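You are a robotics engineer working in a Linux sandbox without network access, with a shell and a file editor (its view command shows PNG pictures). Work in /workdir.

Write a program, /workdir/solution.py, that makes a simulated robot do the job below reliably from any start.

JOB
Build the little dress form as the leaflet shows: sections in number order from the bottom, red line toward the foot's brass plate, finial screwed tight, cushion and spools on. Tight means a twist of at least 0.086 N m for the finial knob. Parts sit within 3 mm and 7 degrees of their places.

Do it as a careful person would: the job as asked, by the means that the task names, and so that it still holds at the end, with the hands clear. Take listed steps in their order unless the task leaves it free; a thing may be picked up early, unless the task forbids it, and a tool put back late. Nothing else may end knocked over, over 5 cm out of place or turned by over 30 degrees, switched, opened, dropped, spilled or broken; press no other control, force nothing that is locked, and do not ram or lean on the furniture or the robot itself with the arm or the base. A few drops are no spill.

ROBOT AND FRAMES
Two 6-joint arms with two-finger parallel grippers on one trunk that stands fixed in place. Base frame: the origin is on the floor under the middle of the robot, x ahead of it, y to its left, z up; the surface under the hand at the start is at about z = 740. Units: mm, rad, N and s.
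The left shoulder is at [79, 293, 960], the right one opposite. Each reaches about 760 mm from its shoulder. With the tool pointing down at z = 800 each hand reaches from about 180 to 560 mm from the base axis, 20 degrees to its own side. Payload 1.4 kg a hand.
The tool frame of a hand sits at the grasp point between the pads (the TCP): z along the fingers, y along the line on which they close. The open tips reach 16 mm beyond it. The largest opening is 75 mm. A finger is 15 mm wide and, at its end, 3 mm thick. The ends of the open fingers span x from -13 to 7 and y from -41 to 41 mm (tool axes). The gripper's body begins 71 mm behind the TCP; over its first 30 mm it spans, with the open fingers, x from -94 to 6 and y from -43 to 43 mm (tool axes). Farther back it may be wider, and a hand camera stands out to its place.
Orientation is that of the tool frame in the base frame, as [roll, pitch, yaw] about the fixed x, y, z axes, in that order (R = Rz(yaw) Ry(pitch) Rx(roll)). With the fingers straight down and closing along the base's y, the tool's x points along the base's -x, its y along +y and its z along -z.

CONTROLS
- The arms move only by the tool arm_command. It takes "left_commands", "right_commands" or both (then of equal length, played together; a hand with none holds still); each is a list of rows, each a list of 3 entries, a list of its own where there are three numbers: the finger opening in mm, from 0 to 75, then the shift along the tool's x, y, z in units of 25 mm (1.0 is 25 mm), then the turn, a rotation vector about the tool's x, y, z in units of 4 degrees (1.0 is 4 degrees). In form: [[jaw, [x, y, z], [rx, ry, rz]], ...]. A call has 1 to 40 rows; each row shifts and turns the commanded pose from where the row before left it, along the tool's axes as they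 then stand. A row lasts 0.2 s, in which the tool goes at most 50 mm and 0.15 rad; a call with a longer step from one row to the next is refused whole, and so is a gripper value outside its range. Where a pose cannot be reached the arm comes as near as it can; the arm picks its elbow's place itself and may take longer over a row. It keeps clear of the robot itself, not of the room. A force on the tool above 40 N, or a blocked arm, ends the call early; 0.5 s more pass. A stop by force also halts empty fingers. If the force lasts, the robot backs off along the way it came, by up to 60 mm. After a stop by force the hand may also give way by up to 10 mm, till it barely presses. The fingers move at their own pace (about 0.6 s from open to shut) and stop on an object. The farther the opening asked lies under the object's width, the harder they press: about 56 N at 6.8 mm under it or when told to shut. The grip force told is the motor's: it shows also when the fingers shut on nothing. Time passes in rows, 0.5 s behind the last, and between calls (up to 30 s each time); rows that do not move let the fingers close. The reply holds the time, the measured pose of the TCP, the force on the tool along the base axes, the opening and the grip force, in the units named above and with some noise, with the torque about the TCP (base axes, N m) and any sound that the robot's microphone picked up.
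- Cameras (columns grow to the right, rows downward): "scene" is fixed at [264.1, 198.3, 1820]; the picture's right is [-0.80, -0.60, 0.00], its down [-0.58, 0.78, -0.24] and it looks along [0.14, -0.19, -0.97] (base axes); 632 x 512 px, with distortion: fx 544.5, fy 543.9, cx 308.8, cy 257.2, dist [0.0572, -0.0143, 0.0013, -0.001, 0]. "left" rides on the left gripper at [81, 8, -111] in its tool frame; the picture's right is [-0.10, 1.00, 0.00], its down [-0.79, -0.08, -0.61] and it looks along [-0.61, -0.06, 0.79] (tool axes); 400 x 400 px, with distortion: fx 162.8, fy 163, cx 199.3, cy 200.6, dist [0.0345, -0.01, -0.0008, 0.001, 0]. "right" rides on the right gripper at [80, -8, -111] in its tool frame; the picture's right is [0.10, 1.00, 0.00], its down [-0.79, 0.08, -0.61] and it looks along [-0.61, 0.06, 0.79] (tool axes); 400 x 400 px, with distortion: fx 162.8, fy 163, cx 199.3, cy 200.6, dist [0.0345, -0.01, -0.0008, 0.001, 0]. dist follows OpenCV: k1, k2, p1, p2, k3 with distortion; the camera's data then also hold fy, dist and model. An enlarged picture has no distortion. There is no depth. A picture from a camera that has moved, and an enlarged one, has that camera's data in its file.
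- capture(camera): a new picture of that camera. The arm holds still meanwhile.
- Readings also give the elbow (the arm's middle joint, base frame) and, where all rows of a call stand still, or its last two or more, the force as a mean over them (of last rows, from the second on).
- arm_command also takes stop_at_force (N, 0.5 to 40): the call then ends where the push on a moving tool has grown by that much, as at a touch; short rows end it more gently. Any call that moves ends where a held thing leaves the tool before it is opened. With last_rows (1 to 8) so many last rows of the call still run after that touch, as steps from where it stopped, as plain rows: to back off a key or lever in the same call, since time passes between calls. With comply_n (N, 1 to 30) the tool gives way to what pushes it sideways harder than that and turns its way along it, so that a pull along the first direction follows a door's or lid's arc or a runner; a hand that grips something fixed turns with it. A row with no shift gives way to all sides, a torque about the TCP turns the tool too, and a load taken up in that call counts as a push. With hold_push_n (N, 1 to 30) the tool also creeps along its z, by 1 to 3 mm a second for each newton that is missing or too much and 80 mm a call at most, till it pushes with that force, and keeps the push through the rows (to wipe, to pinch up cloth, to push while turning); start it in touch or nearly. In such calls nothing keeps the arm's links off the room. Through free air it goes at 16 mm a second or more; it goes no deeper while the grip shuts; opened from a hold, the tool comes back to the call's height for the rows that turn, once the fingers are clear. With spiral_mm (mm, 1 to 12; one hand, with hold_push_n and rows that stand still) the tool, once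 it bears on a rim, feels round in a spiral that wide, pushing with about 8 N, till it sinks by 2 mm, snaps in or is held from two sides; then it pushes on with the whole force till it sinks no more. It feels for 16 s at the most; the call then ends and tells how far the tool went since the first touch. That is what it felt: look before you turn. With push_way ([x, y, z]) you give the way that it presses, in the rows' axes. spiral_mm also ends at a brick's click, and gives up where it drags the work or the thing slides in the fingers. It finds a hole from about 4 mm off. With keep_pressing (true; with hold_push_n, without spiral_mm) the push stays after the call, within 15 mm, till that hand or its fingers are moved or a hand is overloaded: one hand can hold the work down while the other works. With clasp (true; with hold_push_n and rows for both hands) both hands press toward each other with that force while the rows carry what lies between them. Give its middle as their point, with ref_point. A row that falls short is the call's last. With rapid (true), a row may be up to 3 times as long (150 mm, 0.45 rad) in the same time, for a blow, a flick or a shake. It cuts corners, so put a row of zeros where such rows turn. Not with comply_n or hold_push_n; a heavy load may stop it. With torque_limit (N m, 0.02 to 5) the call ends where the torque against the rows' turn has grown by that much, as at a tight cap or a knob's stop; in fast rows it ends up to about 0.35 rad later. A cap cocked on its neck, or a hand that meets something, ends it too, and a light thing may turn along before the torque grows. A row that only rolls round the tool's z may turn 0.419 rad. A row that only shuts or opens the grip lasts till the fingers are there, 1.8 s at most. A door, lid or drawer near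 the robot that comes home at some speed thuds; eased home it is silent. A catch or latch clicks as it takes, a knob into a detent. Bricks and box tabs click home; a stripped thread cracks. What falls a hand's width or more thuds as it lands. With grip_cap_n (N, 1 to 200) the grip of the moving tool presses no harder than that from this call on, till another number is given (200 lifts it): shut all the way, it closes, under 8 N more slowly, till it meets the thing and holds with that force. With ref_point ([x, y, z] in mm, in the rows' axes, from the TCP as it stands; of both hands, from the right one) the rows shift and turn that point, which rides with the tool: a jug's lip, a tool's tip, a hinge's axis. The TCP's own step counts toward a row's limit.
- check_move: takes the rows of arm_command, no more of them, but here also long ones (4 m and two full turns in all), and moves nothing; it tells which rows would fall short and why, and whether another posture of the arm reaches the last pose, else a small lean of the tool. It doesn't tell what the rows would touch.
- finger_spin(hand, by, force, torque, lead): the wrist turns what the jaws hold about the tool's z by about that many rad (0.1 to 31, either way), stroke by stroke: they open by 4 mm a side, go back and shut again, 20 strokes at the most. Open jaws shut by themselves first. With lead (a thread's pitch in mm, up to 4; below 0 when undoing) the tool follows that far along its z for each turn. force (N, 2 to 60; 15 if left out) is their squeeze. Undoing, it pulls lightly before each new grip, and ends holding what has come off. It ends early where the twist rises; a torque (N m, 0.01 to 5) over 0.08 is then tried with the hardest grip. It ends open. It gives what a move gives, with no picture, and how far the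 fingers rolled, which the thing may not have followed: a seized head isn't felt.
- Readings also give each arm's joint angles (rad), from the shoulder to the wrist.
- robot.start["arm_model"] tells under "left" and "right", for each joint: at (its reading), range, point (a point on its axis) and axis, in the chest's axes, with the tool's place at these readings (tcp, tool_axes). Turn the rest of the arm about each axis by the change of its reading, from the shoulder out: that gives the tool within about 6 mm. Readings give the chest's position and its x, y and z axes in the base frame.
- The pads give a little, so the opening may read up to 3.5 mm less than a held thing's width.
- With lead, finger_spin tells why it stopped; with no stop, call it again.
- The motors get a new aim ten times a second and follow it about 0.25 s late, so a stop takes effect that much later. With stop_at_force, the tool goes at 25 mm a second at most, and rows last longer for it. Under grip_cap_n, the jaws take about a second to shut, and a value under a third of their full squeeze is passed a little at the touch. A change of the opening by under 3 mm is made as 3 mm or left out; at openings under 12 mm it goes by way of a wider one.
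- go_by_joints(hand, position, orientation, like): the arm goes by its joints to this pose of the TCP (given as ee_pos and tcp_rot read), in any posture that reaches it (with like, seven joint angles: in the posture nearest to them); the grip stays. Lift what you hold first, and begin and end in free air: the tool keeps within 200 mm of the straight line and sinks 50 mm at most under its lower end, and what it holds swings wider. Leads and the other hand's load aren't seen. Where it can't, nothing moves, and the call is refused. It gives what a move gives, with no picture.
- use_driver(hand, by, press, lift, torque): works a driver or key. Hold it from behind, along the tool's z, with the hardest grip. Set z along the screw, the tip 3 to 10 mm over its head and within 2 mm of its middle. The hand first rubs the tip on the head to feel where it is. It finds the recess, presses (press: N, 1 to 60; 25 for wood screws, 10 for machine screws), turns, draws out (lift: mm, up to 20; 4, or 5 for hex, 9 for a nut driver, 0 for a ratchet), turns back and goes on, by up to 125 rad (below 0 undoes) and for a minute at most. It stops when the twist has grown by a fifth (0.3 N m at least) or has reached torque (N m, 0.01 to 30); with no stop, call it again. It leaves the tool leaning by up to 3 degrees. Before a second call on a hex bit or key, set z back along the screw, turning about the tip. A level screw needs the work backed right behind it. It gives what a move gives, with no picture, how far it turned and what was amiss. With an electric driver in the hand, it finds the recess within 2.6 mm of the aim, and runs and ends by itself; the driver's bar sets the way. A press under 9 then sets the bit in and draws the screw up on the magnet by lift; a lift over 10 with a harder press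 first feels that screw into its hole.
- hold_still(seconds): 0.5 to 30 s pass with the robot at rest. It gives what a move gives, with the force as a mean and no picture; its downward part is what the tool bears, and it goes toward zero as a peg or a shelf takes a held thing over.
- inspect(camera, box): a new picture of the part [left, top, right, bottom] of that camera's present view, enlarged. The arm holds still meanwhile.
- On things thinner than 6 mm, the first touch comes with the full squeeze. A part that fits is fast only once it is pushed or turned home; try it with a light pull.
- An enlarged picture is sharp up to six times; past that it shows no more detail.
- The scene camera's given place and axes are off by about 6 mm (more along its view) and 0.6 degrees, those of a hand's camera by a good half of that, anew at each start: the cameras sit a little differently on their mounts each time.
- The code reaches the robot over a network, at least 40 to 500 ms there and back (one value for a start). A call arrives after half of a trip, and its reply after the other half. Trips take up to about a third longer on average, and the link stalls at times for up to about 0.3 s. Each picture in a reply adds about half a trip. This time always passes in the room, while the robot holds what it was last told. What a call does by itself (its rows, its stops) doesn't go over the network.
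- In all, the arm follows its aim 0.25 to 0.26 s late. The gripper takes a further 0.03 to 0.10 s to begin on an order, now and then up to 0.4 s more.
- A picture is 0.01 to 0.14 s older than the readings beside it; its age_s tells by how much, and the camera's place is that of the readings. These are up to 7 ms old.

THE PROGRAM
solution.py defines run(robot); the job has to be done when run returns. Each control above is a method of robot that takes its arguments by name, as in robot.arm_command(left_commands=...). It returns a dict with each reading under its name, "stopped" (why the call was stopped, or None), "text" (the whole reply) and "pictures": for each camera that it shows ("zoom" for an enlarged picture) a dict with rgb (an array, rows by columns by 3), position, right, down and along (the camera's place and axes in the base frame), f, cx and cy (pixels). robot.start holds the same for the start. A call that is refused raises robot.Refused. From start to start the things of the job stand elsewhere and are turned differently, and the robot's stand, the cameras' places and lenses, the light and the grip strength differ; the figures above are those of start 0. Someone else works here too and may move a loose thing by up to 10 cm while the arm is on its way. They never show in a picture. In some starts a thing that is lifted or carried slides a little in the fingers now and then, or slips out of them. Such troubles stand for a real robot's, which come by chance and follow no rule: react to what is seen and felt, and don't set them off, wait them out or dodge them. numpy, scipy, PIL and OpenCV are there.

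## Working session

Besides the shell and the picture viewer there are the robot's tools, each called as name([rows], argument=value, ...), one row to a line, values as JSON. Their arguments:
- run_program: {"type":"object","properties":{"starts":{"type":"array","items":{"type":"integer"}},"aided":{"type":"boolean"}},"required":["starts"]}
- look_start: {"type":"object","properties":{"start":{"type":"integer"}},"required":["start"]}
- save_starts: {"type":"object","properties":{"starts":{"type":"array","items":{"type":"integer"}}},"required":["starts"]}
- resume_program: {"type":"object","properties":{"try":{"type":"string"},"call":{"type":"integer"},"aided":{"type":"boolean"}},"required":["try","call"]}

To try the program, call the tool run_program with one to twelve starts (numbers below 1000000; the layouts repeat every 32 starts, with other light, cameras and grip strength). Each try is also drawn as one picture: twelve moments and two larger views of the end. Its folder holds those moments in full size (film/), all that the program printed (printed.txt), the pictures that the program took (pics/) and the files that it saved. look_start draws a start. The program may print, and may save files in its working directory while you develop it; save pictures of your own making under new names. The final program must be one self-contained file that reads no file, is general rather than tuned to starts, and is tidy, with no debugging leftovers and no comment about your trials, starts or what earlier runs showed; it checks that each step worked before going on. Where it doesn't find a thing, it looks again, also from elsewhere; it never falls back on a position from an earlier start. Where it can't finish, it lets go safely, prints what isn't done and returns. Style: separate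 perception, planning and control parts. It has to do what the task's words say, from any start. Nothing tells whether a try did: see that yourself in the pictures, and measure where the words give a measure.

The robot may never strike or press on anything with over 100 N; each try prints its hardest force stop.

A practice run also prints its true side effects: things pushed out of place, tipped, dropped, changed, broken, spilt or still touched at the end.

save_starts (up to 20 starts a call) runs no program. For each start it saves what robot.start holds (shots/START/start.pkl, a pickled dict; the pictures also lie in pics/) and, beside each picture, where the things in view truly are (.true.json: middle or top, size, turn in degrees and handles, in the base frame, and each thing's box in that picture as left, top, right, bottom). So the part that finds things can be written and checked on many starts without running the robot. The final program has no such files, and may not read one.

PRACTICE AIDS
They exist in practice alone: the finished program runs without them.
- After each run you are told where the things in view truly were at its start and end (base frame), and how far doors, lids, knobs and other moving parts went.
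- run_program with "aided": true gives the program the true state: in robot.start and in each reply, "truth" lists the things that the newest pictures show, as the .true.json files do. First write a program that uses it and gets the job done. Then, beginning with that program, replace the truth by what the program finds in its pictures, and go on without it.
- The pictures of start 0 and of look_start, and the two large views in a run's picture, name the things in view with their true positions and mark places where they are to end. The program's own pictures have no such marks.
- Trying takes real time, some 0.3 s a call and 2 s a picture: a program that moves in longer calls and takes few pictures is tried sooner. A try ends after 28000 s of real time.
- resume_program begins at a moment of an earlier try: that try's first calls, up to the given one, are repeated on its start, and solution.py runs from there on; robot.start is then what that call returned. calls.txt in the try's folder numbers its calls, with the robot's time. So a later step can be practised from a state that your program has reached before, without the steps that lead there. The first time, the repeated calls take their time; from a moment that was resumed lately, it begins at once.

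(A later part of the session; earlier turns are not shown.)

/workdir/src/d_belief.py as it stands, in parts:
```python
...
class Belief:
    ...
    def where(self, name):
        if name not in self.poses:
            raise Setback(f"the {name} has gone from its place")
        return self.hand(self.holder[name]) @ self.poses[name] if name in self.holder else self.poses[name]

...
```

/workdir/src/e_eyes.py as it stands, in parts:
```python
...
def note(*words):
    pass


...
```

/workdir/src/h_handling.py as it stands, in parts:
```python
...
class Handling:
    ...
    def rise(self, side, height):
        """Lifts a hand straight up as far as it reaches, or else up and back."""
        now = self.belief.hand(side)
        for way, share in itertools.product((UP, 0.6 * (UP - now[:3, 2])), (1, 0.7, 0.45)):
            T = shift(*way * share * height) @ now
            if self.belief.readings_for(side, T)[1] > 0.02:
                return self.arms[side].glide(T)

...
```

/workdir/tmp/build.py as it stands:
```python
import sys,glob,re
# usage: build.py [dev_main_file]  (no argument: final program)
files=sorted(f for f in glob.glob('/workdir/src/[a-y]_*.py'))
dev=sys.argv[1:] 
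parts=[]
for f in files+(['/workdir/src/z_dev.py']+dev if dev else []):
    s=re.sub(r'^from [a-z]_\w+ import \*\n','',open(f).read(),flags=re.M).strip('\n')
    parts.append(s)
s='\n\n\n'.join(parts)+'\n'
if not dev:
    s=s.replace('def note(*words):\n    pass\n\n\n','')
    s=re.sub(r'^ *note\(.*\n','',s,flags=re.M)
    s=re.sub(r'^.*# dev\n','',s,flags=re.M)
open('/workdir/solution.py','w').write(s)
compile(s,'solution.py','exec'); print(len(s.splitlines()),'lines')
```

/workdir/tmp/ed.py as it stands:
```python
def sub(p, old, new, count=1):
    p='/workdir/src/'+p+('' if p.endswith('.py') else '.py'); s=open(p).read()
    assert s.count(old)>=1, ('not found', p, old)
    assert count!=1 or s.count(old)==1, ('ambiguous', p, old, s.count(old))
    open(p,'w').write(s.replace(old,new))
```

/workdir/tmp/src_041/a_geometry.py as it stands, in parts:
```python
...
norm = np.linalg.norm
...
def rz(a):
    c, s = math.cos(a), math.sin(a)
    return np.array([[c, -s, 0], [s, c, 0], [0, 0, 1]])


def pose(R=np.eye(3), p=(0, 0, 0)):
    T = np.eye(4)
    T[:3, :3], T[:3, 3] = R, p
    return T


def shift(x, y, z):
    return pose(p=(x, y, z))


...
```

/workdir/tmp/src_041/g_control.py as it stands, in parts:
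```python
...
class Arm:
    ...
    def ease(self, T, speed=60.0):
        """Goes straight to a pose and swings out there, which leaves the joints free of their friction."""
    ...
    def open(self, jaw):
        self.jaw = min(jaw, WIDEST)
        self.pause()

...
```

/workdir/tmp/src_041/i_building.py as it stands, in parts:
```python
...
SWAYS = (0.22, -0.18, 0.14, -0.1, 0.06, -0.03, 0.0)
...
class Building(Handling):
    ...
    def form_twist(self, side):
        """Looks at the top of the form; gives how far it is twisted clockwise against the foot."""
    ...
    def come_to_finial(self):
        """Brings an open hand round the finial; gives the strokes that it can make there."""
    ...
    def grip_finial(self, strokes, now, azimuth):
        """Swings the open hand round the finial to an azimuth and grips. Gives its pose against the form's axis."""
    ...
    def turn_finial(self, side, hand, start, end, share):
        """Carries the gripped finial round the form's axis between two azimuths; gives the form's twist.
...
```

```bash
cd /workdir && cat src/g_control.py src/j_job.py && cat tmp/t60.py tmp/main_all.py
```

```text
from f_planning import *

# ======================================================================================================
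# Control
# ======================================================================================================

# How far each joint trails its command, by friction, once it has moved.
FRICTION = np.array([0.0045, 0.014, 0.007, 0.007, 0.0075, 0.0065])
# A swing of the joints that overcomes their friction and hardly shifts the tool.
SWING = np.array([0.005, 0.0135, -0.0105, 0.008, 0.008, 0.0065])
# What the command must add to the joints for the sag of an empty arm.
BIAS = np.array([0.0, -0.004, -0.001, -0.001, 0.0, 0.0])
# How hard the joints hold against a load, in N mm for each rad.
STIFFNESS = np.array([85e3, 85e3, 85e3, 10e3, 10e3, 10e3])
# An arm that trails its command by much more than this counts as blocked.
MOST_LAG = 80.0


def paced(side, path, speed):
    """Postures, one to a row, along a chain of postures: easing in and out, at up to a speed in mm/s."""
    fine = np.vstack([np.linspace(a, b, 12, endpoint=False) for a, b in zip(path, path[1:])] + [path[-1]])
    poses = [forward(side, q) for q in fine]
    steps = np.array([twist(inv(A) @ B) for A, B in zip(poses, poses[1:])])
    lengths = np.max([norm(steps[:, :3], axis=1), 330 * norm(steps[:, 3:], axis=1),
                      280 * abs(np.diff(fine, axis=0)).max(1)], 0)
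    way = np.concatenate([[0], np.cumsum(lengths + 1e-6)])
    ramp = 2 + int(speed / 80)
    count = int(way[-1] / (0.2 * speed)) + ramp
    pace = np.minimum((np.minimum(np.arange(count), np.arange(count)[::-1]) + 1) / ramp, 1)
    marks = np.cumsum(pace) / pace.sum() * way[-1]
    return list(np.column_stack([np.interp(marks, way, angles) for angles in fine.T]))


class Arm:
    """Moves one arm along joint paths and keeps the belief up with its readings."""

    def __init__(self, robot, belief, side):
        self.robot, self.belief, self.side = robot, belief, side
        self.jaw, self.camera_offsets, self.bias, self.weight = WIDEST, [], BIAS, 0.0
        self.aim = self.read_joints(robot.start)
        self.take(robot.start)

    def read_joints(self, reply):
        q = np.delete(reply[f"{self.side}_joint angles"], 2) - np.array([0, 0, 1, 1, 1, 0]) * math.pi / 2
        return q * [-1, 1, 1, 1, -1, -1] if self.side == "left" else q

    def take(self, reply):
        self.q, self.gap = self.read_joints(reply), reply[f"{self.side}_finger_gap"]
        self.force = np.array(reply[f"{self.side}_force"])  # dev
        self.torque, self.stopped, self.fresh = reply[f"{self.side}_torque"], reply["stopped"], True
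        if f"{self.side} hand out of reach" in reply["text"]:
            self.stopped = "a pose is out of reach"
        if self.stopped:
            self.aim = self.q
        self.belief.read(self.side, self.q, self.aim - self.command(self.q), self.weight)

    def read_camera(self, camera):
        """A picture's camera pose is a finer reading than the joints', but for a fixed offset."""
        T = camera @ inv(MOUNT[self.side])
        if self.fresh:
            self.camera_offsets.append(T[:3, 3] - forward(self.side, self.q)[:3, 3])
        T[:3, 3] -= np.mean(self.camera_offsets, 0)
        self.q, self.fresh = joints(self.side, T)[0], False
        self.belief.read(self.side, self.q, self.aim - self.command(self.q), self.weight)

    def command(self, q, push=0.0):
        """The aim at which the arm rests at joint readings, bearing its load and pressing down with a force."""
        T, points, axes = chain(self.side, q)
        levers = np.cross(axes, T[:3, 3] - points)
        give = (self.weight - push) * levers[:, 2] / STIFFNESS
        return q + self.bias + give * MOST_LAG / max(norm(give @ levers), MOST_LAG)

    def order(self, control, aim, **arguments):
        try:
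            reply = control(**arguments)
        except self.robot.Refused as refusal:
            raise Setback(str(refusal)) from refusal
        self.aim = aim
        self.take(reply)

    def jump(self, q):
        """Goes by joints through free air; afterwards the robot's command is known exactly."""
        T = forward(self.side, q)
        self.order(self.robot.go_by_joints, q, hand=self.side, position=T[:3, 3].tolist(),
                   orientation=Rotation.from_matrix(T[:3, :3]).as_euler("xyz").tolist())

    def play(self, aims, **options):
        """Plays one row for each aim."""
        for first in range(0, len(aims), 40):
            chunk = aims[first:first + 40]
            poses = [forward(self.side, q) for q in [self.aim, *chunk]]
            steps = [twist(inv(A) @ B) for A, B in zip(poses, poses[1:])]
            rows = [[float(self.jaw), (step[:3] / 25).tolist(), (step[3:] / math.radians(4)).tolist()]
                    for step in steps]
            self.order(self.robot.arm_command, chunk[-1], **{f"{self.side}_commands": rows}, **options)
            if self.stopped:
                raise Setback(self.stopped)

    def follow(self, postures, speed=200.0):
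        """Goes through postures and comes to rest in the last."""
        self.bias = BIAS
        aims = [self.command(q) for q in postures]
        aims[-1] += np.sign(postures[-1] - [self.q, *postures][-2]) * FRICTION
        self.play(paced(self.side, [self.aim, *aims], speed) + [aims[-1]] * 2)
        self.jump(aims[-1])

    def line(self, T):
        """Joint readings along the straight way to a true tool pose."""
        now = self.belief.hand(self.side)
        count = int(norm(T[:3, 3] - now[:3, 3]) / 15) + 1
        path = [self.belief.readings_for(self.side, blend(now, T, (k + 1) / count)) for k in range(count)]
        if path[-1][1] < 0:
            raise Setback("a pose is out of reach")
        return [q for q, _ in path]

    def glide(self, T, speed=60.0):
        """Takes the tool straight to a true pose, leading each joint by its friction or by the lead that it has."""
        path = self.line(T)
        way = np.clip((path[-1] - self.q) / 0.004, -1, 1)
        lead = way * np.clip(np.sign(way) * (self.aim - self.command(self.q)), FRICTION, 1.7 * FRICTION)
        self.play(paced(self.side, [self.aim, *(self.command(q) + lead for q in path)], speed))

    def trace(self, poses, speed=150.0, **options):
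        """Takes the tool through true poses, leading each joint by its friction in the way that it then moves."""
        path = paced(self.side, [self.q] + [self.belief.readings_for(self.side, T)[0] for T in poses], speed)
        leads = np.clip(np.diff([self.q, *path], axis=0) / 0.002, -1, 1) * FRICTION
        self.play([self.command(q) + lead for q, lead in zip(path, leads)], **options)

    def miss(self, T):
        """How far the tool is short of a pose."""
        return T[:3, 3] - self.belief.hand(self.side)[:3, 3]

    def ease(self, T, speed=60.0):
        """Goes straight to a pose and swings out there, which leaves the joints free of their friction."""
        path = self.line(T)
        aims = [self.command(q) for q in path]
        approach = paced(self.side, [self.aim, *aims], speed) if norm(self.miss(T)) > 4 else []
        swings = [aims[-1] + size * (-1) ** k * SWING for k, size in enumerate(np.linspace(1.9, 0.5, 8))]
        self.play(approach + [aim for aim in swings for _ in range(2)] + aims[-1:])
        self.bias = self.bias + 0.5 * np.clip(path[-1] - self.q, -0.03, 0.03)

    def settle(self, T, across, along, tries=3):
        """Eases to a pose till it is met sideways and in height."""
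        for _ in range(tries):
            self.ease(T)
            miss = self.miss(T)
            note("settle", miss)
            if norm(miss[:2]) < across and abs(miss[2]) < along:
                break

    def hoist(self, T, weight):
        """Lifts a heavy load to a pose, and corrects the guess of its weight by how far the arm sags."""
        for share in (0.35, 0.7, 1.0):
            self.weight = share * weight
            self.glide(self.belief.hand(self.side))
        for _ in range(4):
            self.glide(T, 25)
            note("hoist", self.weight, self.miss(T), self.force)
            if abs(self.miss(T)[2]) < 9:
                break
            self.weight = float(np.clip(self.weight + self.miss(T)[2] / 5, 0, 15))

    def wiggle(self, poses, push):
        """Goes through poses with swinging joints, which keeps friction away, and at the last presses down."""
        path = [self.belief.readings_for(self.side, T)[0] for T in poses]
        aims = [self.command(q) for q in path] + [self.command(path[-1], push * min(k / 5, 1)) for k in range(8)]
        sizes = [1.9] * (len(aims) - 2) + [1.1, 0.0]
        self.play([aim + size * (-1) ** k * SWING for k, (aim, size) in enumerate(zip(aims, sizes)) for _ in range(2)])

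    def relax(self):
        """Stays in place, neither pressing nor bearing anything."""
        self.weight, self.bias = 0.0, BIAS if self.weight else self.bias
        self.glide(self.belief.hand(self.side))

    def shut(self, force):
        self.jaw = 0.0
        self.play([self.aim] * 3, grip_cap_n=force)

    def open(self, jaw):
        self.jaw = min(jaw, WIDEST)
        self.pause()

    def pause(self):
        self.play([self.aim] * 3)

    def steady(self):
        """A stretched arm swings on after a move; waits till it is still."""
        for _ in range(8 if self.fresh and self.q[2] < STRETCHED else 0):
            before = self.q
            self.pause()
            if abs(self.q - before).max() < 0.003:
                break
from i_building import *

# ======================================================================================================
# The job
# ======================================================================================================

MOST_TRIES = 8


class Job(Building):
    """Decides from the state of the work what comes next, and tries again after a setback."""

    def __init__(self, robot):
        super().__init__(robot)
        self.handy, self.tight, self.straight = set(), False, False
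        self.tries, self.moves = collections.Counter(), collections.defaultdict(list)

    def plan(self, name, way, ghosts=(), away_from=None):
        return self.planner.plan(name, way, ghosts, self.moves[name], away_from)

    def begin(self, move):
        """Should the move fail, its grasp is less likely to be chosen again."""
        self.moves[move.name].append(move)
        self.approach(move)

    def shift_part(self, move):
        self.begin(move)
        if move.way == "slide":
            self.slide(move)
        else:
            self.pick(move)
            self.set_down(move.side, move.target)
        if move.name in self.belief.poses and not self.belief.fallen(move.name):
            self.moves[move.name].clear()

    def stage(self, name):
        """Stands a part on a handier spot of the table, or else moves a neighbour that hems it in."""
        for part in [name] + [other for other in self.planner.neighbours(name) if other not in self.built]:
            moves = [self.plan(part, way, away_from=None if part == name else name) for way in ("lift", "slide")]
            if any(moves):
                return self.shift_part(min(filter(None, moves), key=lambda move: move.cost))
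        raise Setback(f"no hand can take the {name}")

    def place_foot(self, name):
        """Stands the foot where both hands reach the top of the form, with its plate toward the robot if that works."""
        move = self.plan(name, "fit")
        if move is None:
            return self.stage(name)
        self.shift_part(move)
        if math.sin(heading(move.target)) < 0 or self.tries["place_foot", name] > 1:
            self.built.append(name)

    def make_handy(self, name):
        """Sees to it that a part can be taken for building once the form has grown to its place."""
        if self.tries["make_handy", name] > 3 or self.plan(name, "fit", ORDER[1:ORDER.index(name)]):
            self.handy.add(name)
        else:
            self.stage(name)

    def add(self, name):
        move = self.plan(name, "fit")
        if move is None:
            return self.stage(name)
        self.begin(move)
        if not (self.belief.on_foot(name) and self.seated(move.side, name)):
            self.pick(move)
            self.fit(move)
        self.built.append(name)

    def find(self, name):
        """A bare foot that has been moved is stood on its site again."""
        if self.built == [name]:
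            self.built.clear()
        self.search()

    def fasten(self, name):
        self.tighten()
        self.tight = True

    def finish(self, name):
        offsets = self.review(self.straighten())
        turns = [abs(offset[5]) for part, offset in offsets.items() if part in SECTIONS + ["hem board", "shoulder"]]
        if len(turns) < 5 or ndimage.median_filter(turns, 3, mode="mirror").max() > 0.08:
            raise Setback("the form isn't seen to be straight")
        self.straight = True

    def next_step(self):
        """The next thing to do and the part that it is about, or None when all is done."""
        left = [name for name in ORDER if name not in self.built]
        missing = [name for name in ORDER if name not in self.belief.poses]
        if missing:
            return self.find, missing[0]
        if not self.charted:
            self.chart()
        fallen = [name for name in left if self.belief.fallen(name)]
        if fallen:
            return self.stage, fallen[0]
        if "foot" in left:
            blocking = [name for name in left[1:] if self.planner.in_the_way(name)]
            return (self.stage, blocking[0]) if blocking else (self.place_foot, "foot")
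        self.planner.site = self.belief.where("foot").copy()
        awkward = [name for name in left if name not in self.handy]
        if awkward:
            return self.make_handy, min(awkward, key=lambda name: self.belief.where(name)[0, 3])
        if left:
            return self.add, left[0]
        if not self.tight:
            return self.fasten, "finial"
        return None if self.straight else (self.finish, "finial")

    def attempt(self, action, *arguments):
        try:
            action(*arguments)
        except (Setback, ValueError, LookupError) as setback:
            print("Setback:", setback)
            note("SETBACK", str(setback) if isinstance(setback, Setback) else "CRASH " + __import__("traceback").format_exc())
            return False
        return True

    def work(self):
        while step := self.next_step():
            key = step[0].__name__, step[1]
            self.tries[key] += 1
            note("=====", *key)
            if self.tries[key] > MOST_TRIES:
                break
            if not self.attempt(*step) and not any(self.attempt(self.recover) for _ in range(4)):
                break
        if self.busy and self.load(self.busy):
            self.attempt(self.unload, self.busy)

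    def report(self):
        left = [name for name in ORDER if name not in self.built]
        undone = (f"not on the form: {', '.join(left)}" if left else "the finial isn't tight" if not self.tight
                  else None if self.straight else "the form isn't seen to be straight")
        print(f"Not finished: {undone}." if undone else "The dress form is built and its finial is tight.")


def run(robot):
    job = Job(robot)
    if job.attempt(job.survey):
        job.work()
        job.attempt(job.park)
    job.report()
import glob,re,sys,numpy as np,ast
np.set_printoptions(precision=1,suppress=True,linewidth=200)
R=[]
for d in sorted(sum((glob.glob('/workdir/runs/%s_*'%r) for r in sys.argv[1:]),[])):
    L=open(d+'/log.txt').read().splitlines(); ph=None; rows=[]; tw=0
    for l in L:
        if '=====' in l: ph=l.split()[4]
        m=re.search(r'\] twist (\S+)',l)
        if m: tw=float(m[1])
        if 'TRUTH' in l:
            c=np.array(ast.literal_eval(l[l.index('[['):].strip()))
            if len(c)==3: rows.append((ph,tw,(c[2]-c[0])[:2]))
    if not any(p=='finish' for p,_,_ in rows): continue
    f=[r for r in rows if r[0]=='fasten']; g=[r for r in rows if r[0]=='finish']
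    ld=[r[2] for r in f if r[1]>22]; run=[r[2] for r in f if 12<r[1]<18]
    print(d[-12:],'first',f[0][2],'run',np.mean(run,0),np.std(run,0),'loaded',np.mean(ld,0),'after',f[-1][2],'| fin',' '.join('%d,%d'%tuple(r[2]) for r in g))
    R.append([f[0][2],np.mean(run,0),np.mean(ld,0),f[-1][2],g[-1][2]])
R=np.array(R); print('mean',R.mean(0).tolist()); print('rms',np.sqrt((R**2).sum(2).mean(0)))
def dev_main(job, r):
    run_all(job, r)
```

```bash
cd /workdir && cat src/z_dev.py | head -130 && cat tmp/ed.py && ls runs/041_start16 | head -80
```

```text
from j_job import *
import os, pickle, time, traceback, glob, re
np.set_printoptions(precision=1, suppress=True, linewidth=200)
def wrap(angle): return (angle + math.pi) % math.tau - math.pi
class Dev:
    """recording wrapper (development only)"""
    def __init__(s, robot):
        s.robot = robot; s.start = robot.start; s.Refused = robot.Refused; s.log = []; s.n = 0; s.pic = 0; s.truth = {}; s.t = 0
        s.keep(robot.start, 'start', {})
        s.resumed = robot.start.get('time', 1) > 0.5
        if s.resumed: s.start = pickle.load(open('/workdir/shots/0/start.pkl', 'rb'))
    def keep(s, r, name, k):
        if 'time' in r: s.t = r['time']
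        if r.get('truth'):
            sp = 0
            for t in r['truth']:
                key = t['name']
                if 'spool' in key: key += str(sp); sp += 1
                s.truth[key] = t
            s.last_truth = r['truth']
        r = dict(r)
        if r.get('pictures'): r['pictures'] = {c: {**p, 'rgb': None} for c, p in r['pictures'].items()}
        s.log.append((name, k, r))
    def __getattr__(s, name):
        if name.startswith('__'): raise AttributeError(name)
        def call(**k):
            r = getattr(s.robot, name)(**k); s.n += 1
            if r.get('pictures'): s.pic += 1
            s.keep(r, name, k)
            if r.get('stopped'): note('STOPPED', name, r['stopped'])
            if 'sound' in r.get('text', '').lower() or 'heard' in r.get('text', '').lower(): note('TEXT', r['text'][:900])
            return r
        return call
DEV = {}
def _fmt(w):
    if isinstance(w, Sighting): return 'q=%.2f n=%.0f px=%.2f' % (w.quality, w.support, w.pixel)
    if isinstance(w, float): return '%.2f' % w
    if isinstance(w, list) and w and isinstance(w[0], tuple) and len(w[0]) == 4: return ' | '.join('%s %.2f r%.2f' % (f[1], f[0], f[3]) for f in w[:4])
    return str(w)
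def _note(*words):
    r = DEV['robot']
    extra = ''
    if str(words[0]) in ('measure', 'fingers'): extra = ' chi=%.0f' % getattr(DEV['job'].belief, 'surprise', -1)
    print('[c%d p%d t%.0f]' % (r.n, r.pic, r.t), *[_fmt(w) for w in words], extra, file=DEV['out'], flush=True)
    sg = [w for w in words if isinstance(w, Sighting)] + [w[0][2] for w in words if isinstance(w, list) and w and isinstance(w[0], tuple) and len(w[0]) == 4]
    if sg and hasattr(sg[0], 'outline'):
        o = sg[0].outline; e = o.errors(sg[0].pose)[0]
        DEV.setdefault('marks', []).append((r.pic, words[0], str(words[1])[:12], o.view.project(carry(sg[0].pose, o.points)).astype(np.float16), e.astype(np.float16), o.strength.astype(np.float16)))
def _install():
    import sys
    for m in list(sys.modules.values()):
        if getattr(m, '__file__', '') and '/workdir/src/' in (m.__file__ or '') and hasattr(m, 'note'): m.note = _note
    globals()['note'] = _note
TRUE = {'iron foot': 'foot', 'pin cushion ring': 'cushion', 'turned pole': 'pole', 'hem board': 'hem board', 'hem section': 'section 1', 'hip section': 'section 2', 'seat section': 'section 3', 'belly section': 'section 4', 'waist section': 'section 5', 'rib section': 'section 6', 'bust section': 'section 7', 'shoulder section': 'shoulder', 'neck piece': 'neck', 'finial knob': 'finial'}
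def compare(job, truth):
    sp = ['blue spool', 'yellow spool']; rows = []
    for t in truth:
        n = TRUE.get(t['name']) or (sp.pop(0) if 'spool' in t['name'] else None)
        if n is None: continue
        if n not in job.belief.poses: note('MISSING', n, t['centre']); continue
        V = SHAPES[n].vertices; T = job.belief.where(n); c = carry(T, (V.min(0) + V.max(0)) / 2)
        dy = 0 if n in ROUND else np.degrees(wrap(heading(T) - np.radians(t['yaw'])))
        if n == 'pole': dy = (dy + 45) % 90 - 45
        rows.append((n, c, c - t['centre'], dy))
    if len(rows) > 3:
        A = np.vstack([[[1, 0, -c[1]], [0, 1, c[0]]] for n, c, d, y in rows]); b = np.concatenate([d[:2] for n, c, d, y in rows]); w = np.ones(len(b))
        for _ in range(10): x = np.linalg.lstsq(A * w[:, None], b * w, rcond=None)[0]; w = 1 / np.sqrt(1 + (b - A @ x) ** 2)
        res = (b - A @ x).reshape(-1, 2)
        note('COMPARE gauge', x * [1, 1, 1e3], 'worst %.1f mm' % abs(res).max(), 'yaw %.1f' % max(abs(r[3]) for r in rows), [(r[0], e.round(1).tolist(), round(r[3], 1)) for r, e in zip(rows, res) if abs(e).max() > 1.5 or abs(r[3]) > 3].__repr__())
def run(robot):
    r = Dev(robot); DEV.update(robot=r, out=open(os.environ.get('DEVLOG', 'log.txt'), 'w')); _install(); t0 = time.process_time()
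    try:
        job = DEV['job'] = Job(r)
        dev_main(job, r)
    except Exception:
        print(traceback.format_exc().strip().splitlines()[-1]); note('CRASH', traceback.format_exc())
    finally:
        note('cpu', time.process_time() - t0)
        if not os.environ.get('DEVLOG'): pickle.dump(r.log, open('log.pkl', 'wb'))
        pickle.dump(DEV.get('marks', []), open(os.environ.get('DEVLOG', 'log.txt')[:-4] + '_marks.pkl', 'wb'))
def attach(job, r):
    for o in [job, *job.arms.values(), *job.eyes.values()]: o.robot = r
def save(job, r, tag, index):
    attach(job, None); recs = {s: e.records for s, e in job.eyes.items()}
    for e in job.eyes.values(): e.records = []
    try:
        state = dict(index=index, belief=job.belief.__dict__, arms={s: a.__dict__.copy() for s, a in job.arms.items()}, eyes={s: dict(felts=e.felts, wide=View(e.wide.image[:1, :1], e.wide.focal, e.wide.centre, e.wide.lens).__dict__) for s, e in job.eyes.items()},
                     planner={k: v for k, v in job.planner.__dict__.items() if k != 'belief'}, job={k: v for k, v in job.__dict__.items() if k not in ('belief', 'arms', 'eyes', 'planner', 'robot', 'moves')})
        state['moves'] = {n: [(m.name, m.side, tuple(m.grasp), m.target) for m in v] for n, v in job.moves.items()}
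        for a in state['arms'].values(): a.pop('belief'); a.pop('robot')
        pickle.dump(state, open('ck_%04d_%s.pkl' % (r.n, tag.replace(' ', '')), 'wb'))
    finally:
        attach(job, r)
        for s, e in job.eyes.items(): e.records = recs[s]
def restore(job, f):
    st = pickle.load(open(f, 'rb')); job.belief.__dict__.update(st['belief']); job.__dict__.update({'charted': True, **st['job']})
    for s in SIDES: job.arms[s].__dict__.update(st['arms'][s]); job.eyes[s].__dict__.update(st['eyes'][s]); w = st['eyes'][s]['wide']; job.eyes[s].wide = View(np.zeros((400, 400, 3), np.float32), w['focal'], w['centre'], w['lens'])
    for n, v in st.get('moves', {}).items(): job.moves[n] = [Move(a, 'lift', b, Grasp(*g), t, 0) for a, b, g, t in v]
    job.planner = Planner.__new__(Planner); job.planner.__dict__.update(st['planner']); job.planner.belief = job.belief
    return st['index']
def tell(r):
    d = {t['name'][:6]: t for t in getattr(r, 'last_truth', [])}
    s = 'TRUTH ' + ' '.join('%s' % int(d[n]['yaw']) if n in d else '.' for n in ['iron f','turned','hem bo','hem se','hip se','seat s','belly ','waist ','rib se','bust s','should','neck p','finial'])
    if 'finial' in d and 'should' in d: s += ' rel %d ' % ((d['finial']['yaw'] - d['should']['yaw'] + 180) % 360 - 180)
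    return s + [[int(v) for v in d[n]['centre']] for n in ('iron f', 'should', 'finial') if n in d].__repr__()
def run_all(job, r):
    def checkpointed():
        step = Job.next_step(job)
        if step and (step[0].__name__ != 'make_handy' or not job.handy):
            del job.next_step, job.form_twist
            save(job, r, step[0].__name__ + '_' + step[1], 0)
            job.next_step, job.form_twist = checkpointed, twisted
        return step
    def twisted(side):
        t = Job.form_twist(job, side)
        if r.truth: note(tell(r))
        return t
    if r.resumed:
        f = open('/workdir/tmp/resume_%s.txt' % re.search(r'start(\d+)', os.getcwd()).group(1)).read().strip(); restore(job, f); r.n = int(f.split('ck_')[1][:4]); note('RESUMED', f); job.tries.clear()
    else:
        job.survey()
        if r.truth: compare(job, list(r.truth.values()))
    job.next_step, job.form_twist = checkpointed, twisted
    job.work(); job.attempt(job.park); job.report(); note('END', job.built[-1:], job.tight, job.straight)
def sub(p, old, new, count=1):
    p='/workdir/src/'+p+('' if p.endswith('.py') else '.py'); s=open(p).read()
    assert s.count(old)>=1, ('not found', p, old)
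    assert count!=1 or s.count(old)==1, ('ambiguous', p, old, s.count(old))
    open(p,'w').write(s.replace(old,new))
calls.txt
ck_0159_stage_pole.pkl
ck_0178_stage_section2.pkl
ck_0199_place_foot_foot.pkl
ck_0230_make_handy_section5.pkl
ck_0326_add_bluespool.pkl
ck_0359_add_cushion.pkl
ck_0396_add_yellowspool.pkl
ck_0430_add_pole.pkl
ck_0455_add_hemboard.pkl
ck_0483_add_section1.pkl
ck_0508_add_section2.pkl
ck_0532_add_section3.pkl
ck_0563_add_section4.pkl
ck_0587_add_section5.pkl
ck_0613_add_section6.pkl
ck_0641_add_section7.pkl
ck_0672_add_shoulder.pkl
ck_0705_add_neck.pkl
ck_0739_add_finial.pkl
ck_0764_fasten_finial.pkl
ck_1009_finish_finial.pkl
film
film.png
log.pkl
log.txt
log_marks.pkl
pics
printed.txt
solution.py
```

```bash
cd /workdir && cat src/h_handling.py
```

```text
from g_control import *

# ======================================================================================================
# Skills: getting about, taking parts and putting them down
# ======================================================================================================

# Lookouts of the left arm, mirrored for the right: bearing and distance from the shoulder, height, turn, tilt.
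LOOKOUTS = [(0.0, 310, 1000, 0.0, 0.05), (0.35, 400, 980, -0.9, 0.25), (0.3, 260, 990, -1.5, 0.05),
            (0.75, 270, 990, -0.3, 0.0), (0.35, 470, 980, 0.3, 0.3), (0.0, 450, 1000, 0.0, 0.3),
            (-0.25, 470, 940, 1.1, 0.35), (0.0, 300, 1020, 1.2, 0.55), (-0.24, 280, 1030, 0.9, 0.33),
            (-0.6, 480, 990, 0.45, 0.42), (-0.8, 340, 980, -0.6, 0.1), (-0.8, 400, 950, -0.75, 0.4)]
# How far a search strays from them, so that each one sees the table anew.
STRAYING = np.array([0.1, 20, 15, 0.25, 0.06])
PARKED = (0.6, 230, 1000, 0.0, 0.2)
# How far a part may shift and turn in the fingers.
IN_HAND = np.array([1.2, 0.7, 1.2, 0.03, 0.04, 0.02])
# The same for a part on the form, between two looks.
ON_FORM = np.array([0.7, 0.7, 0.3, 0.006, 0.006, 0.01])
# Grips: one that leaves the cushion round, one that doesn't roll a part with slanting sides, and the hardest.
SOFT_SQUEEZE, SQUEEZE, FULL_GRIP = 6.0, 16.0, 200.0
FOOT_WEIGHT = 11.5


class Handling:
    """Works with one arm at a time, while the other is parked."""

    def __init__(self, robot):
        self.belief = Belief()
        self.arms = {side: Arm(robot, self.belief, side) for side in SIDES}
        self.eyes = {side: Eye(robot, self.belief, arm) for side, arm in self.arms.items()}
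        self.planner, self.charted, self.busy, self.built = None, False, None, []
        self.random = np.random.default_rng(0)

    def load(self, side):
        return next((name for name, holder in self.belief.holder.items() if holder == side), None)

    def bulk(self, side):
        """The opening of a hand, and its load with the pose in it."""
        arm, name = self.arms[side], self.load(side)
        return max(arm.gap, arm.jaw), name and (name, self.belief.poses[name])

    def clearance(self, side, q):
        return self.planner.room().clearance(side, q, *self.bulk(side))

    def route(self, side, q):
        return self.planner.room().route(side, self.arms[side].q, q, *self.bulk(side))

    def travel(self, side, q):
        """Takes an arm through the room to a posture, after parking the other."""
        if self.busy not in (None, side):
            self.park()
        self.busy, route = side, self.route(side, q)
        if route is None:
            raise Setback("there is no free way")
        self.arms[side].follow(route, 140 if self.load(side) else 200)

    def park(self):
        if self.busy:
            self.travel(self.busy, posture(self.busy, *PARKED))
            self.busy = None

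    def hover(self, side, T, *heights):
        """Travels to the first of some heights above a tool pose that is in reach."""
        for height in heights:
            q, margin = self.belief.readings_for(side, shift(0, 0, height) @ T)
            if margin > 0.03:
                return self.travel(side, q)
        raise Setback("a pose is out of reach")

    def rise(self, side, height):
        """Lifts a hand straight up as far as it reaches, or else up and back."""
        now = self.belief.hand(side)
        for way, share in itertools.product((UP, 0.6 * (UP - now[:3, 2])), (1, 0.7, 0.45)):
            T = shift(*way * share * height) @ now
            if self.belief.readings_for(side, T)[1] > 0.02:
                return self.arms[side].glide(T)

    def survey(self):
        """Goes round all lookouts, high above the table: finds the parts, charts the rest, calibrates the arms."""
        for side, arm in self.arms.items():
            arm.jump(posture(side, *PARKED))
        for side, arm in self.arms.items():
            for number, lookout in enumerate(LOOKOUTS):
                arm.follow([posture(side, *lookout)])
                if number < 2:
                    self.eyes[side].check_fingers()
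                self.eyes[side].sweep(for_chart=True)
            arm.follow([posture(side, *PARKED)])
        self.chart()

    def chart(self):
        """A part that is still missing counts as a fixture, so only a chart made with all of them found is final."""
        self.planner = Planner(self.belief, *chart_table(self.eyes.values(), self.belief))
        self.charted = len(self.belief.poses) == len(SHAPES)

    def look_round(self, side, *fixed):
        """Checks the loose parts in sight. What was built goes along when the foot is moved."""
        self.eyes[side].sweep([*fixed, *self.built[1:]])
        for name in self.built[1:]:
            if "foot" not in self.belief.poses:
                self.belief.forget(name)
            elif name not in self.belief.poses:
                self.belief.put_on(name, "foot", self.belief.where("foot") @ PLACES[name][0], ON_FORM * 2)

    def search(self):
        """Goes round the lookouts till no part is missing."""
        for eye in self.eyes.values():
            eye.tried.clear()
        for side in sorted(SIDES, key=lambda side: side != self.busy):
            lookouts = LOOKOUTS + STRAYING * self.random.uniform(-1, 1, np.shape(LOOKOUTS))
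            postures = [q for q, margin in (joints(side, lookout_pose(side, *at)) for at in lookouts) if margin > 0.03]
            self.arms[side].jaw = WIDEST
            while postures:
                q = postures.pop(np.argmin([norm(q - self.arms[side].q) for q in postures]))
                if self.clearance(side, q) > 20 and self.route(side, q):
                    self.travel(side, q)
                    self.look_round(side)
                    if len(self.belief.poses) == len(SHAPES):
                        return
        raise Setback("can't find: " + ", ".join(name for name in ORDER if name not in self.belief.poses))

    def approach(self, move):
        """Brings the open hand over a part and makes sure of it and of its neighbours."""
        name, side = move.name, move.side
        self.arms[side].jaw = move.grasp.opening
        self.hover(side, self.belief.where(name) @ move.grasp.hand, HOVER + 15, HOVER, 25)
        if not self.eyes[side].confirm(name, IN_HAND if self.belief.on_foot(name) else on_table(1.5, 0.04)):
            self.belief.forget(name)
            raise Setback(f"the {name} isn't where it was")
        self.look_round(side, name)

    def grip(self, move):
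        """Brings the fingers round a part, by sight, and closes them."""
        name, side, grasp = move.name, move.side, move.grasp
        arm, eye, belief = self.arms[side], self.eyes[side], self.belief
        T = belief.where(name) @ grasp.hand
        if self.planner.room(name).reaches(side, T, grasp.opening, HOVER) < 1.5:
            raise Setback(f"there is no room to take the {name}")
        arm.settle(shift(0, 0, 22) @ T, 2.0, 4.0, 2)
        arm.glide(T)
        if not eye.confirm(name, on_table(0.7, 0.015)):
            raise Setback(f"the {name} isn't between the fingers")
        T = belief.where(name) @ grasp.hand
        note("at", arm.miss(T))
        for correct in (arm.glide, arm.glide, arm.ease, arm.glide):
            if norm(arm.miss(T) / [2.5, 2.5, 1.6]) > 1:
                correct(T)
                note("again", correct.__name__, arm.miss(T))
        held = inv(T) @ shift(*arm.miss(T)) @ belief.where(name)
        held[1, 3] = inv(grasp.hand)[1, 3]
        arm.shut(SOFT_SQUEEZE if name == "cushion" else SQUEEZE if grasp.width > 24 else FULL_GRIP)
        note("gripped", name, "gap", arm.gap, "width", grasp.width, "force", arm.force, "moved", arm.miss(T))
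        least, most = 0.85 * grasp.width - 2, 1.05 * grasp.width + 2.5
        if belief.fallen(name):
            least, most = 3, grasp.opening - 3
        if not least < arm.gap < most:
            raise Setback(f"the fingers didn't close on the {name}")
        belief.put(name, held, IN_HAND, side)

    def pick(self, move):
        name, side = move.name, move.side
        self.grip(move)
        if name == "foot":
            self.arms[side].hoist(shift(0, 0, 27) @ self.belief.hand(side), FOOT_WEIGHT)
        else:
            self.rise(side, 22 + self.belief.on_foot(name) * PLACES[name][1])
        self.check_load(side)
        note("lifted", name, "gap", self.arms[side].gap, "force", self.arms[side].force, "moved", twist(move.grasp.hand @ self.belief.poses[name]) * [1, 1, 1, 57, 57, 57])

    def slide(self, move):
        """Draws a part that lies too far out over the felt: the foot half lifted, the cushion under a fingertip."""
        name, side, grasp = move.name, move.side, move.grasp
        arm, T = self.arms[side], self.belief.where(name) @ grasp.hand
        if grasp.width:
            self.grip(move)
        else:
            arm.settle(shift(0, 0, 14) @ T, 2.0, 3.0)
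            arm.glide(T, 25)
            self.belief.put(name, inv(grasp.hand), IN_HAND, side)
        arm.weight = FOOT_WEIGHT / 2 if grasp.width else -2.5
        arm.glide(T, 25)
        arm.glide(move.target @ grasp.hand, 35)
        note("slid", arm.miss(move.target @ grasp.hand), arm.force)
        self.release(side)

    def check_load(self, side):
        name = self.load(side)
        if self.arms[side].gap < 1.5 or not self.eyes[side].confirm(name, IN_HAND):
            raise Setback(f"the {name} isn't in the hand as it should be")

    def hand_for(self, name, target):
        """The tool pose that gives a held part a pose; a round part keeps its present turn."""
        if name in ROUND:
            target = target @ pose(rz(heading(inv(target) @ self.belief.where(name))))
        return target @ inv(self.belief.poses[name])

    def let_go(self, side):
        arm = self.arms[side]
        if arm.weight:
            arm.relax()
        if arm.gap > 1.5:
            arm.open(arm.gap + 14)

    def set_down(self, side, target, by_sight=True):
        arm, belief, name = self.arms[side], self.belief, self.load(side)
        self.hover(side, target @ inv(belief.poses[name]), 25, 15)
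        self.look_round(side)
        if by_sight:
            self.check_load(side)
        T = self.hand_for(name, target)
        if self.planner.room().reaches(side, T, arm.gap + 12, 15) < 1.5:
            raise Setback(f"there is no room to put the {name} down")
        arm.settle(shift(0, 0, 12) @ T, 4.0, 2.5, 3)
        for depth in (1.5, 3.5, 6.0):
            arm.glide(shift(0, 0, -depth) @ T, 30)
            if arm.miss(T)[2] > -1.0:
                break
        note("down", arm.miss(T), arm.force)
        self.release(side)

    def release(self, side):
        """Leaves a held part on the table, and sees how it has come to rest."""
        belief, name = self.belief, self.load(side)
        now = belief.where(name)
        self.let_go(side)
        belief.put(name, standing(*now[:2, 3], heading(now)), on_table(1, 0.02))
        self.rise(side, HOVER)
        if lean(now) > 0.15 or not self.eyes[side].confirm(name, on_table(2, 0.04)):
            belief.forget(name)
            self.look_round(side)

    def lose(self, name):
        self.belief.forget(name)

    def recover(self):
        """After a setback: gets the working hand clear and empty, and looks afresh."""
        side = self.busy
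        if side is None:
            return
        arm, name = self.arms[side], self.load(side)
        arm.pause()
        if name and (arm.gap < 1.5 or arm.jaw > 0):
            note("DROPPED", name)
            self.lose(name)
            name = None
        if name is None and arm.jaw == 0:
            self.let_go(side)
        if self.clearance(side, arm.q) < 40:
            self.rise(side, HOVER)
        self.look_round(side)
        if name is None:
            return
        in_sight = self.eyes[side].confirm(name, IN_HAND * 2)
        target = self.planner.spot_for_load(name, side, arm.gap)
        if target is None:
            return self.unload(side)
        self.set_down(side, target, in_sight)

    def unload(self, side):
        """The last resort: lowers a load straight down till it all but touches something, and lets go."""
        now = self.belief.hand(side)
        poses = [shift(0, 0, -depth) @ now for depth in range(0, 400, 2)]
        free = list(itertools.takewhile(lambda T: self.belief.readings_for(side, T)[1] > 0.01
                                        and self.clearance(side, self.belief.readings_for(side, T)[0]) > 1, poses))
        if free:
            self.arms[side].glide(free[-1], 40)
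        self.let_go(side)
        self.belief.forget(self.load(side))
        self.rise(side, HOVER)
```

```bash
cd /workdir/tmp && cat > e58.py <<'EOF'
from ed import sub
sub('i_building', '''        """Sways the form by its tight finial less and less, till its top is in line with the foot."""
        strokes, azimuth = self.come_to_finial()
        side, hand = strokes.side, self.grip_finial(strokes, azimuth, azimuth)
        turned = self.form_twist(side)
        for count, wanted in enumerate(SWAYS + (0.0,) * 3):
            if count < len(SWAYS) or abs(turned) > 0.025:
                start, azimuth = azimuth, float(np.clip(azimuth + turned + wanted, strokes.last, strokes.first))
                turned = self.turn_finial(side, hand, start, azimuth, 1.0)
        self.arms[side].open(strokes.grasp.opening)
        self.rise(side, 28)
        return strokes
''', '''        """Sways the form by its tight finial less and less, then eases its top in line with the foot and over it."""
        strokes, azimuth = self.come_to_finial()
        side, arm, belief = strokes.side, self.arms[strokes.side], self.belief
        centre = (belief.where("finial")[:2, 3] + belief.where("foot")[:2, 3]) / 2
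        hand = self.grip_finial(strokes, azimuth, azimuth)
        turned = self.form_twist(side)
        for wanted in SWAYS:
            start, azimuth = azimuth, float(np.clip(azimuth + turned + wanted, strokes.last, strokes.first))
            turned = self.turn_finial(side, hand, start, azimuth, 1.0)
        for _ in range(5):
            top = belief.where("finial")[:3, 3]
            note("centring", centre - top[:2], top[:2] - belief.where("foot")[:2, 3])
            if abs(turned) < 0.025 and norm(centre - top[:2]) < 0.8:
                break
            arm.ease(pose(rz(turned), [*centre, top[2]]) @ shift(*-top) @ belief.hand(side))
            turned = self.form_twist(side)
        arm.open(strokes.grasp.opening)
        self.rise(side, 28)
        return strokes
''')
EOF
python3 e58.py && cd .. && python3 tmp/build.py tmp/main_all.py && python3 tmp/lint.py | tail -4; grep -n "def shift" -A3 src/a_geometry.py; cp -r src tmp/src_042
```

```text
2636 lines
unused globals ['falls_of', 'glob', 'outline', 'run', 'section_shape']
self attrs undefined ['__dict__', 'items', 'values']
never used ['__getattr__', 'call', 'checkpointed', 'falls_of', 'last_truth', 'plate', 'run', 'scatter', 'section_shape', 'share', 'surprise', 'twisted']
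long lines [1618, 2001, 2241, 2479, 2516, 2539, 2546, 2553, 2556, 2562, 2574, 2575, 2577, 2579, 2595, 2596, 2604, 2605, 2611, 2627]
49:def shift(x, y, z):
50-    return pose(p=(x, y, z))
51-
52-
```

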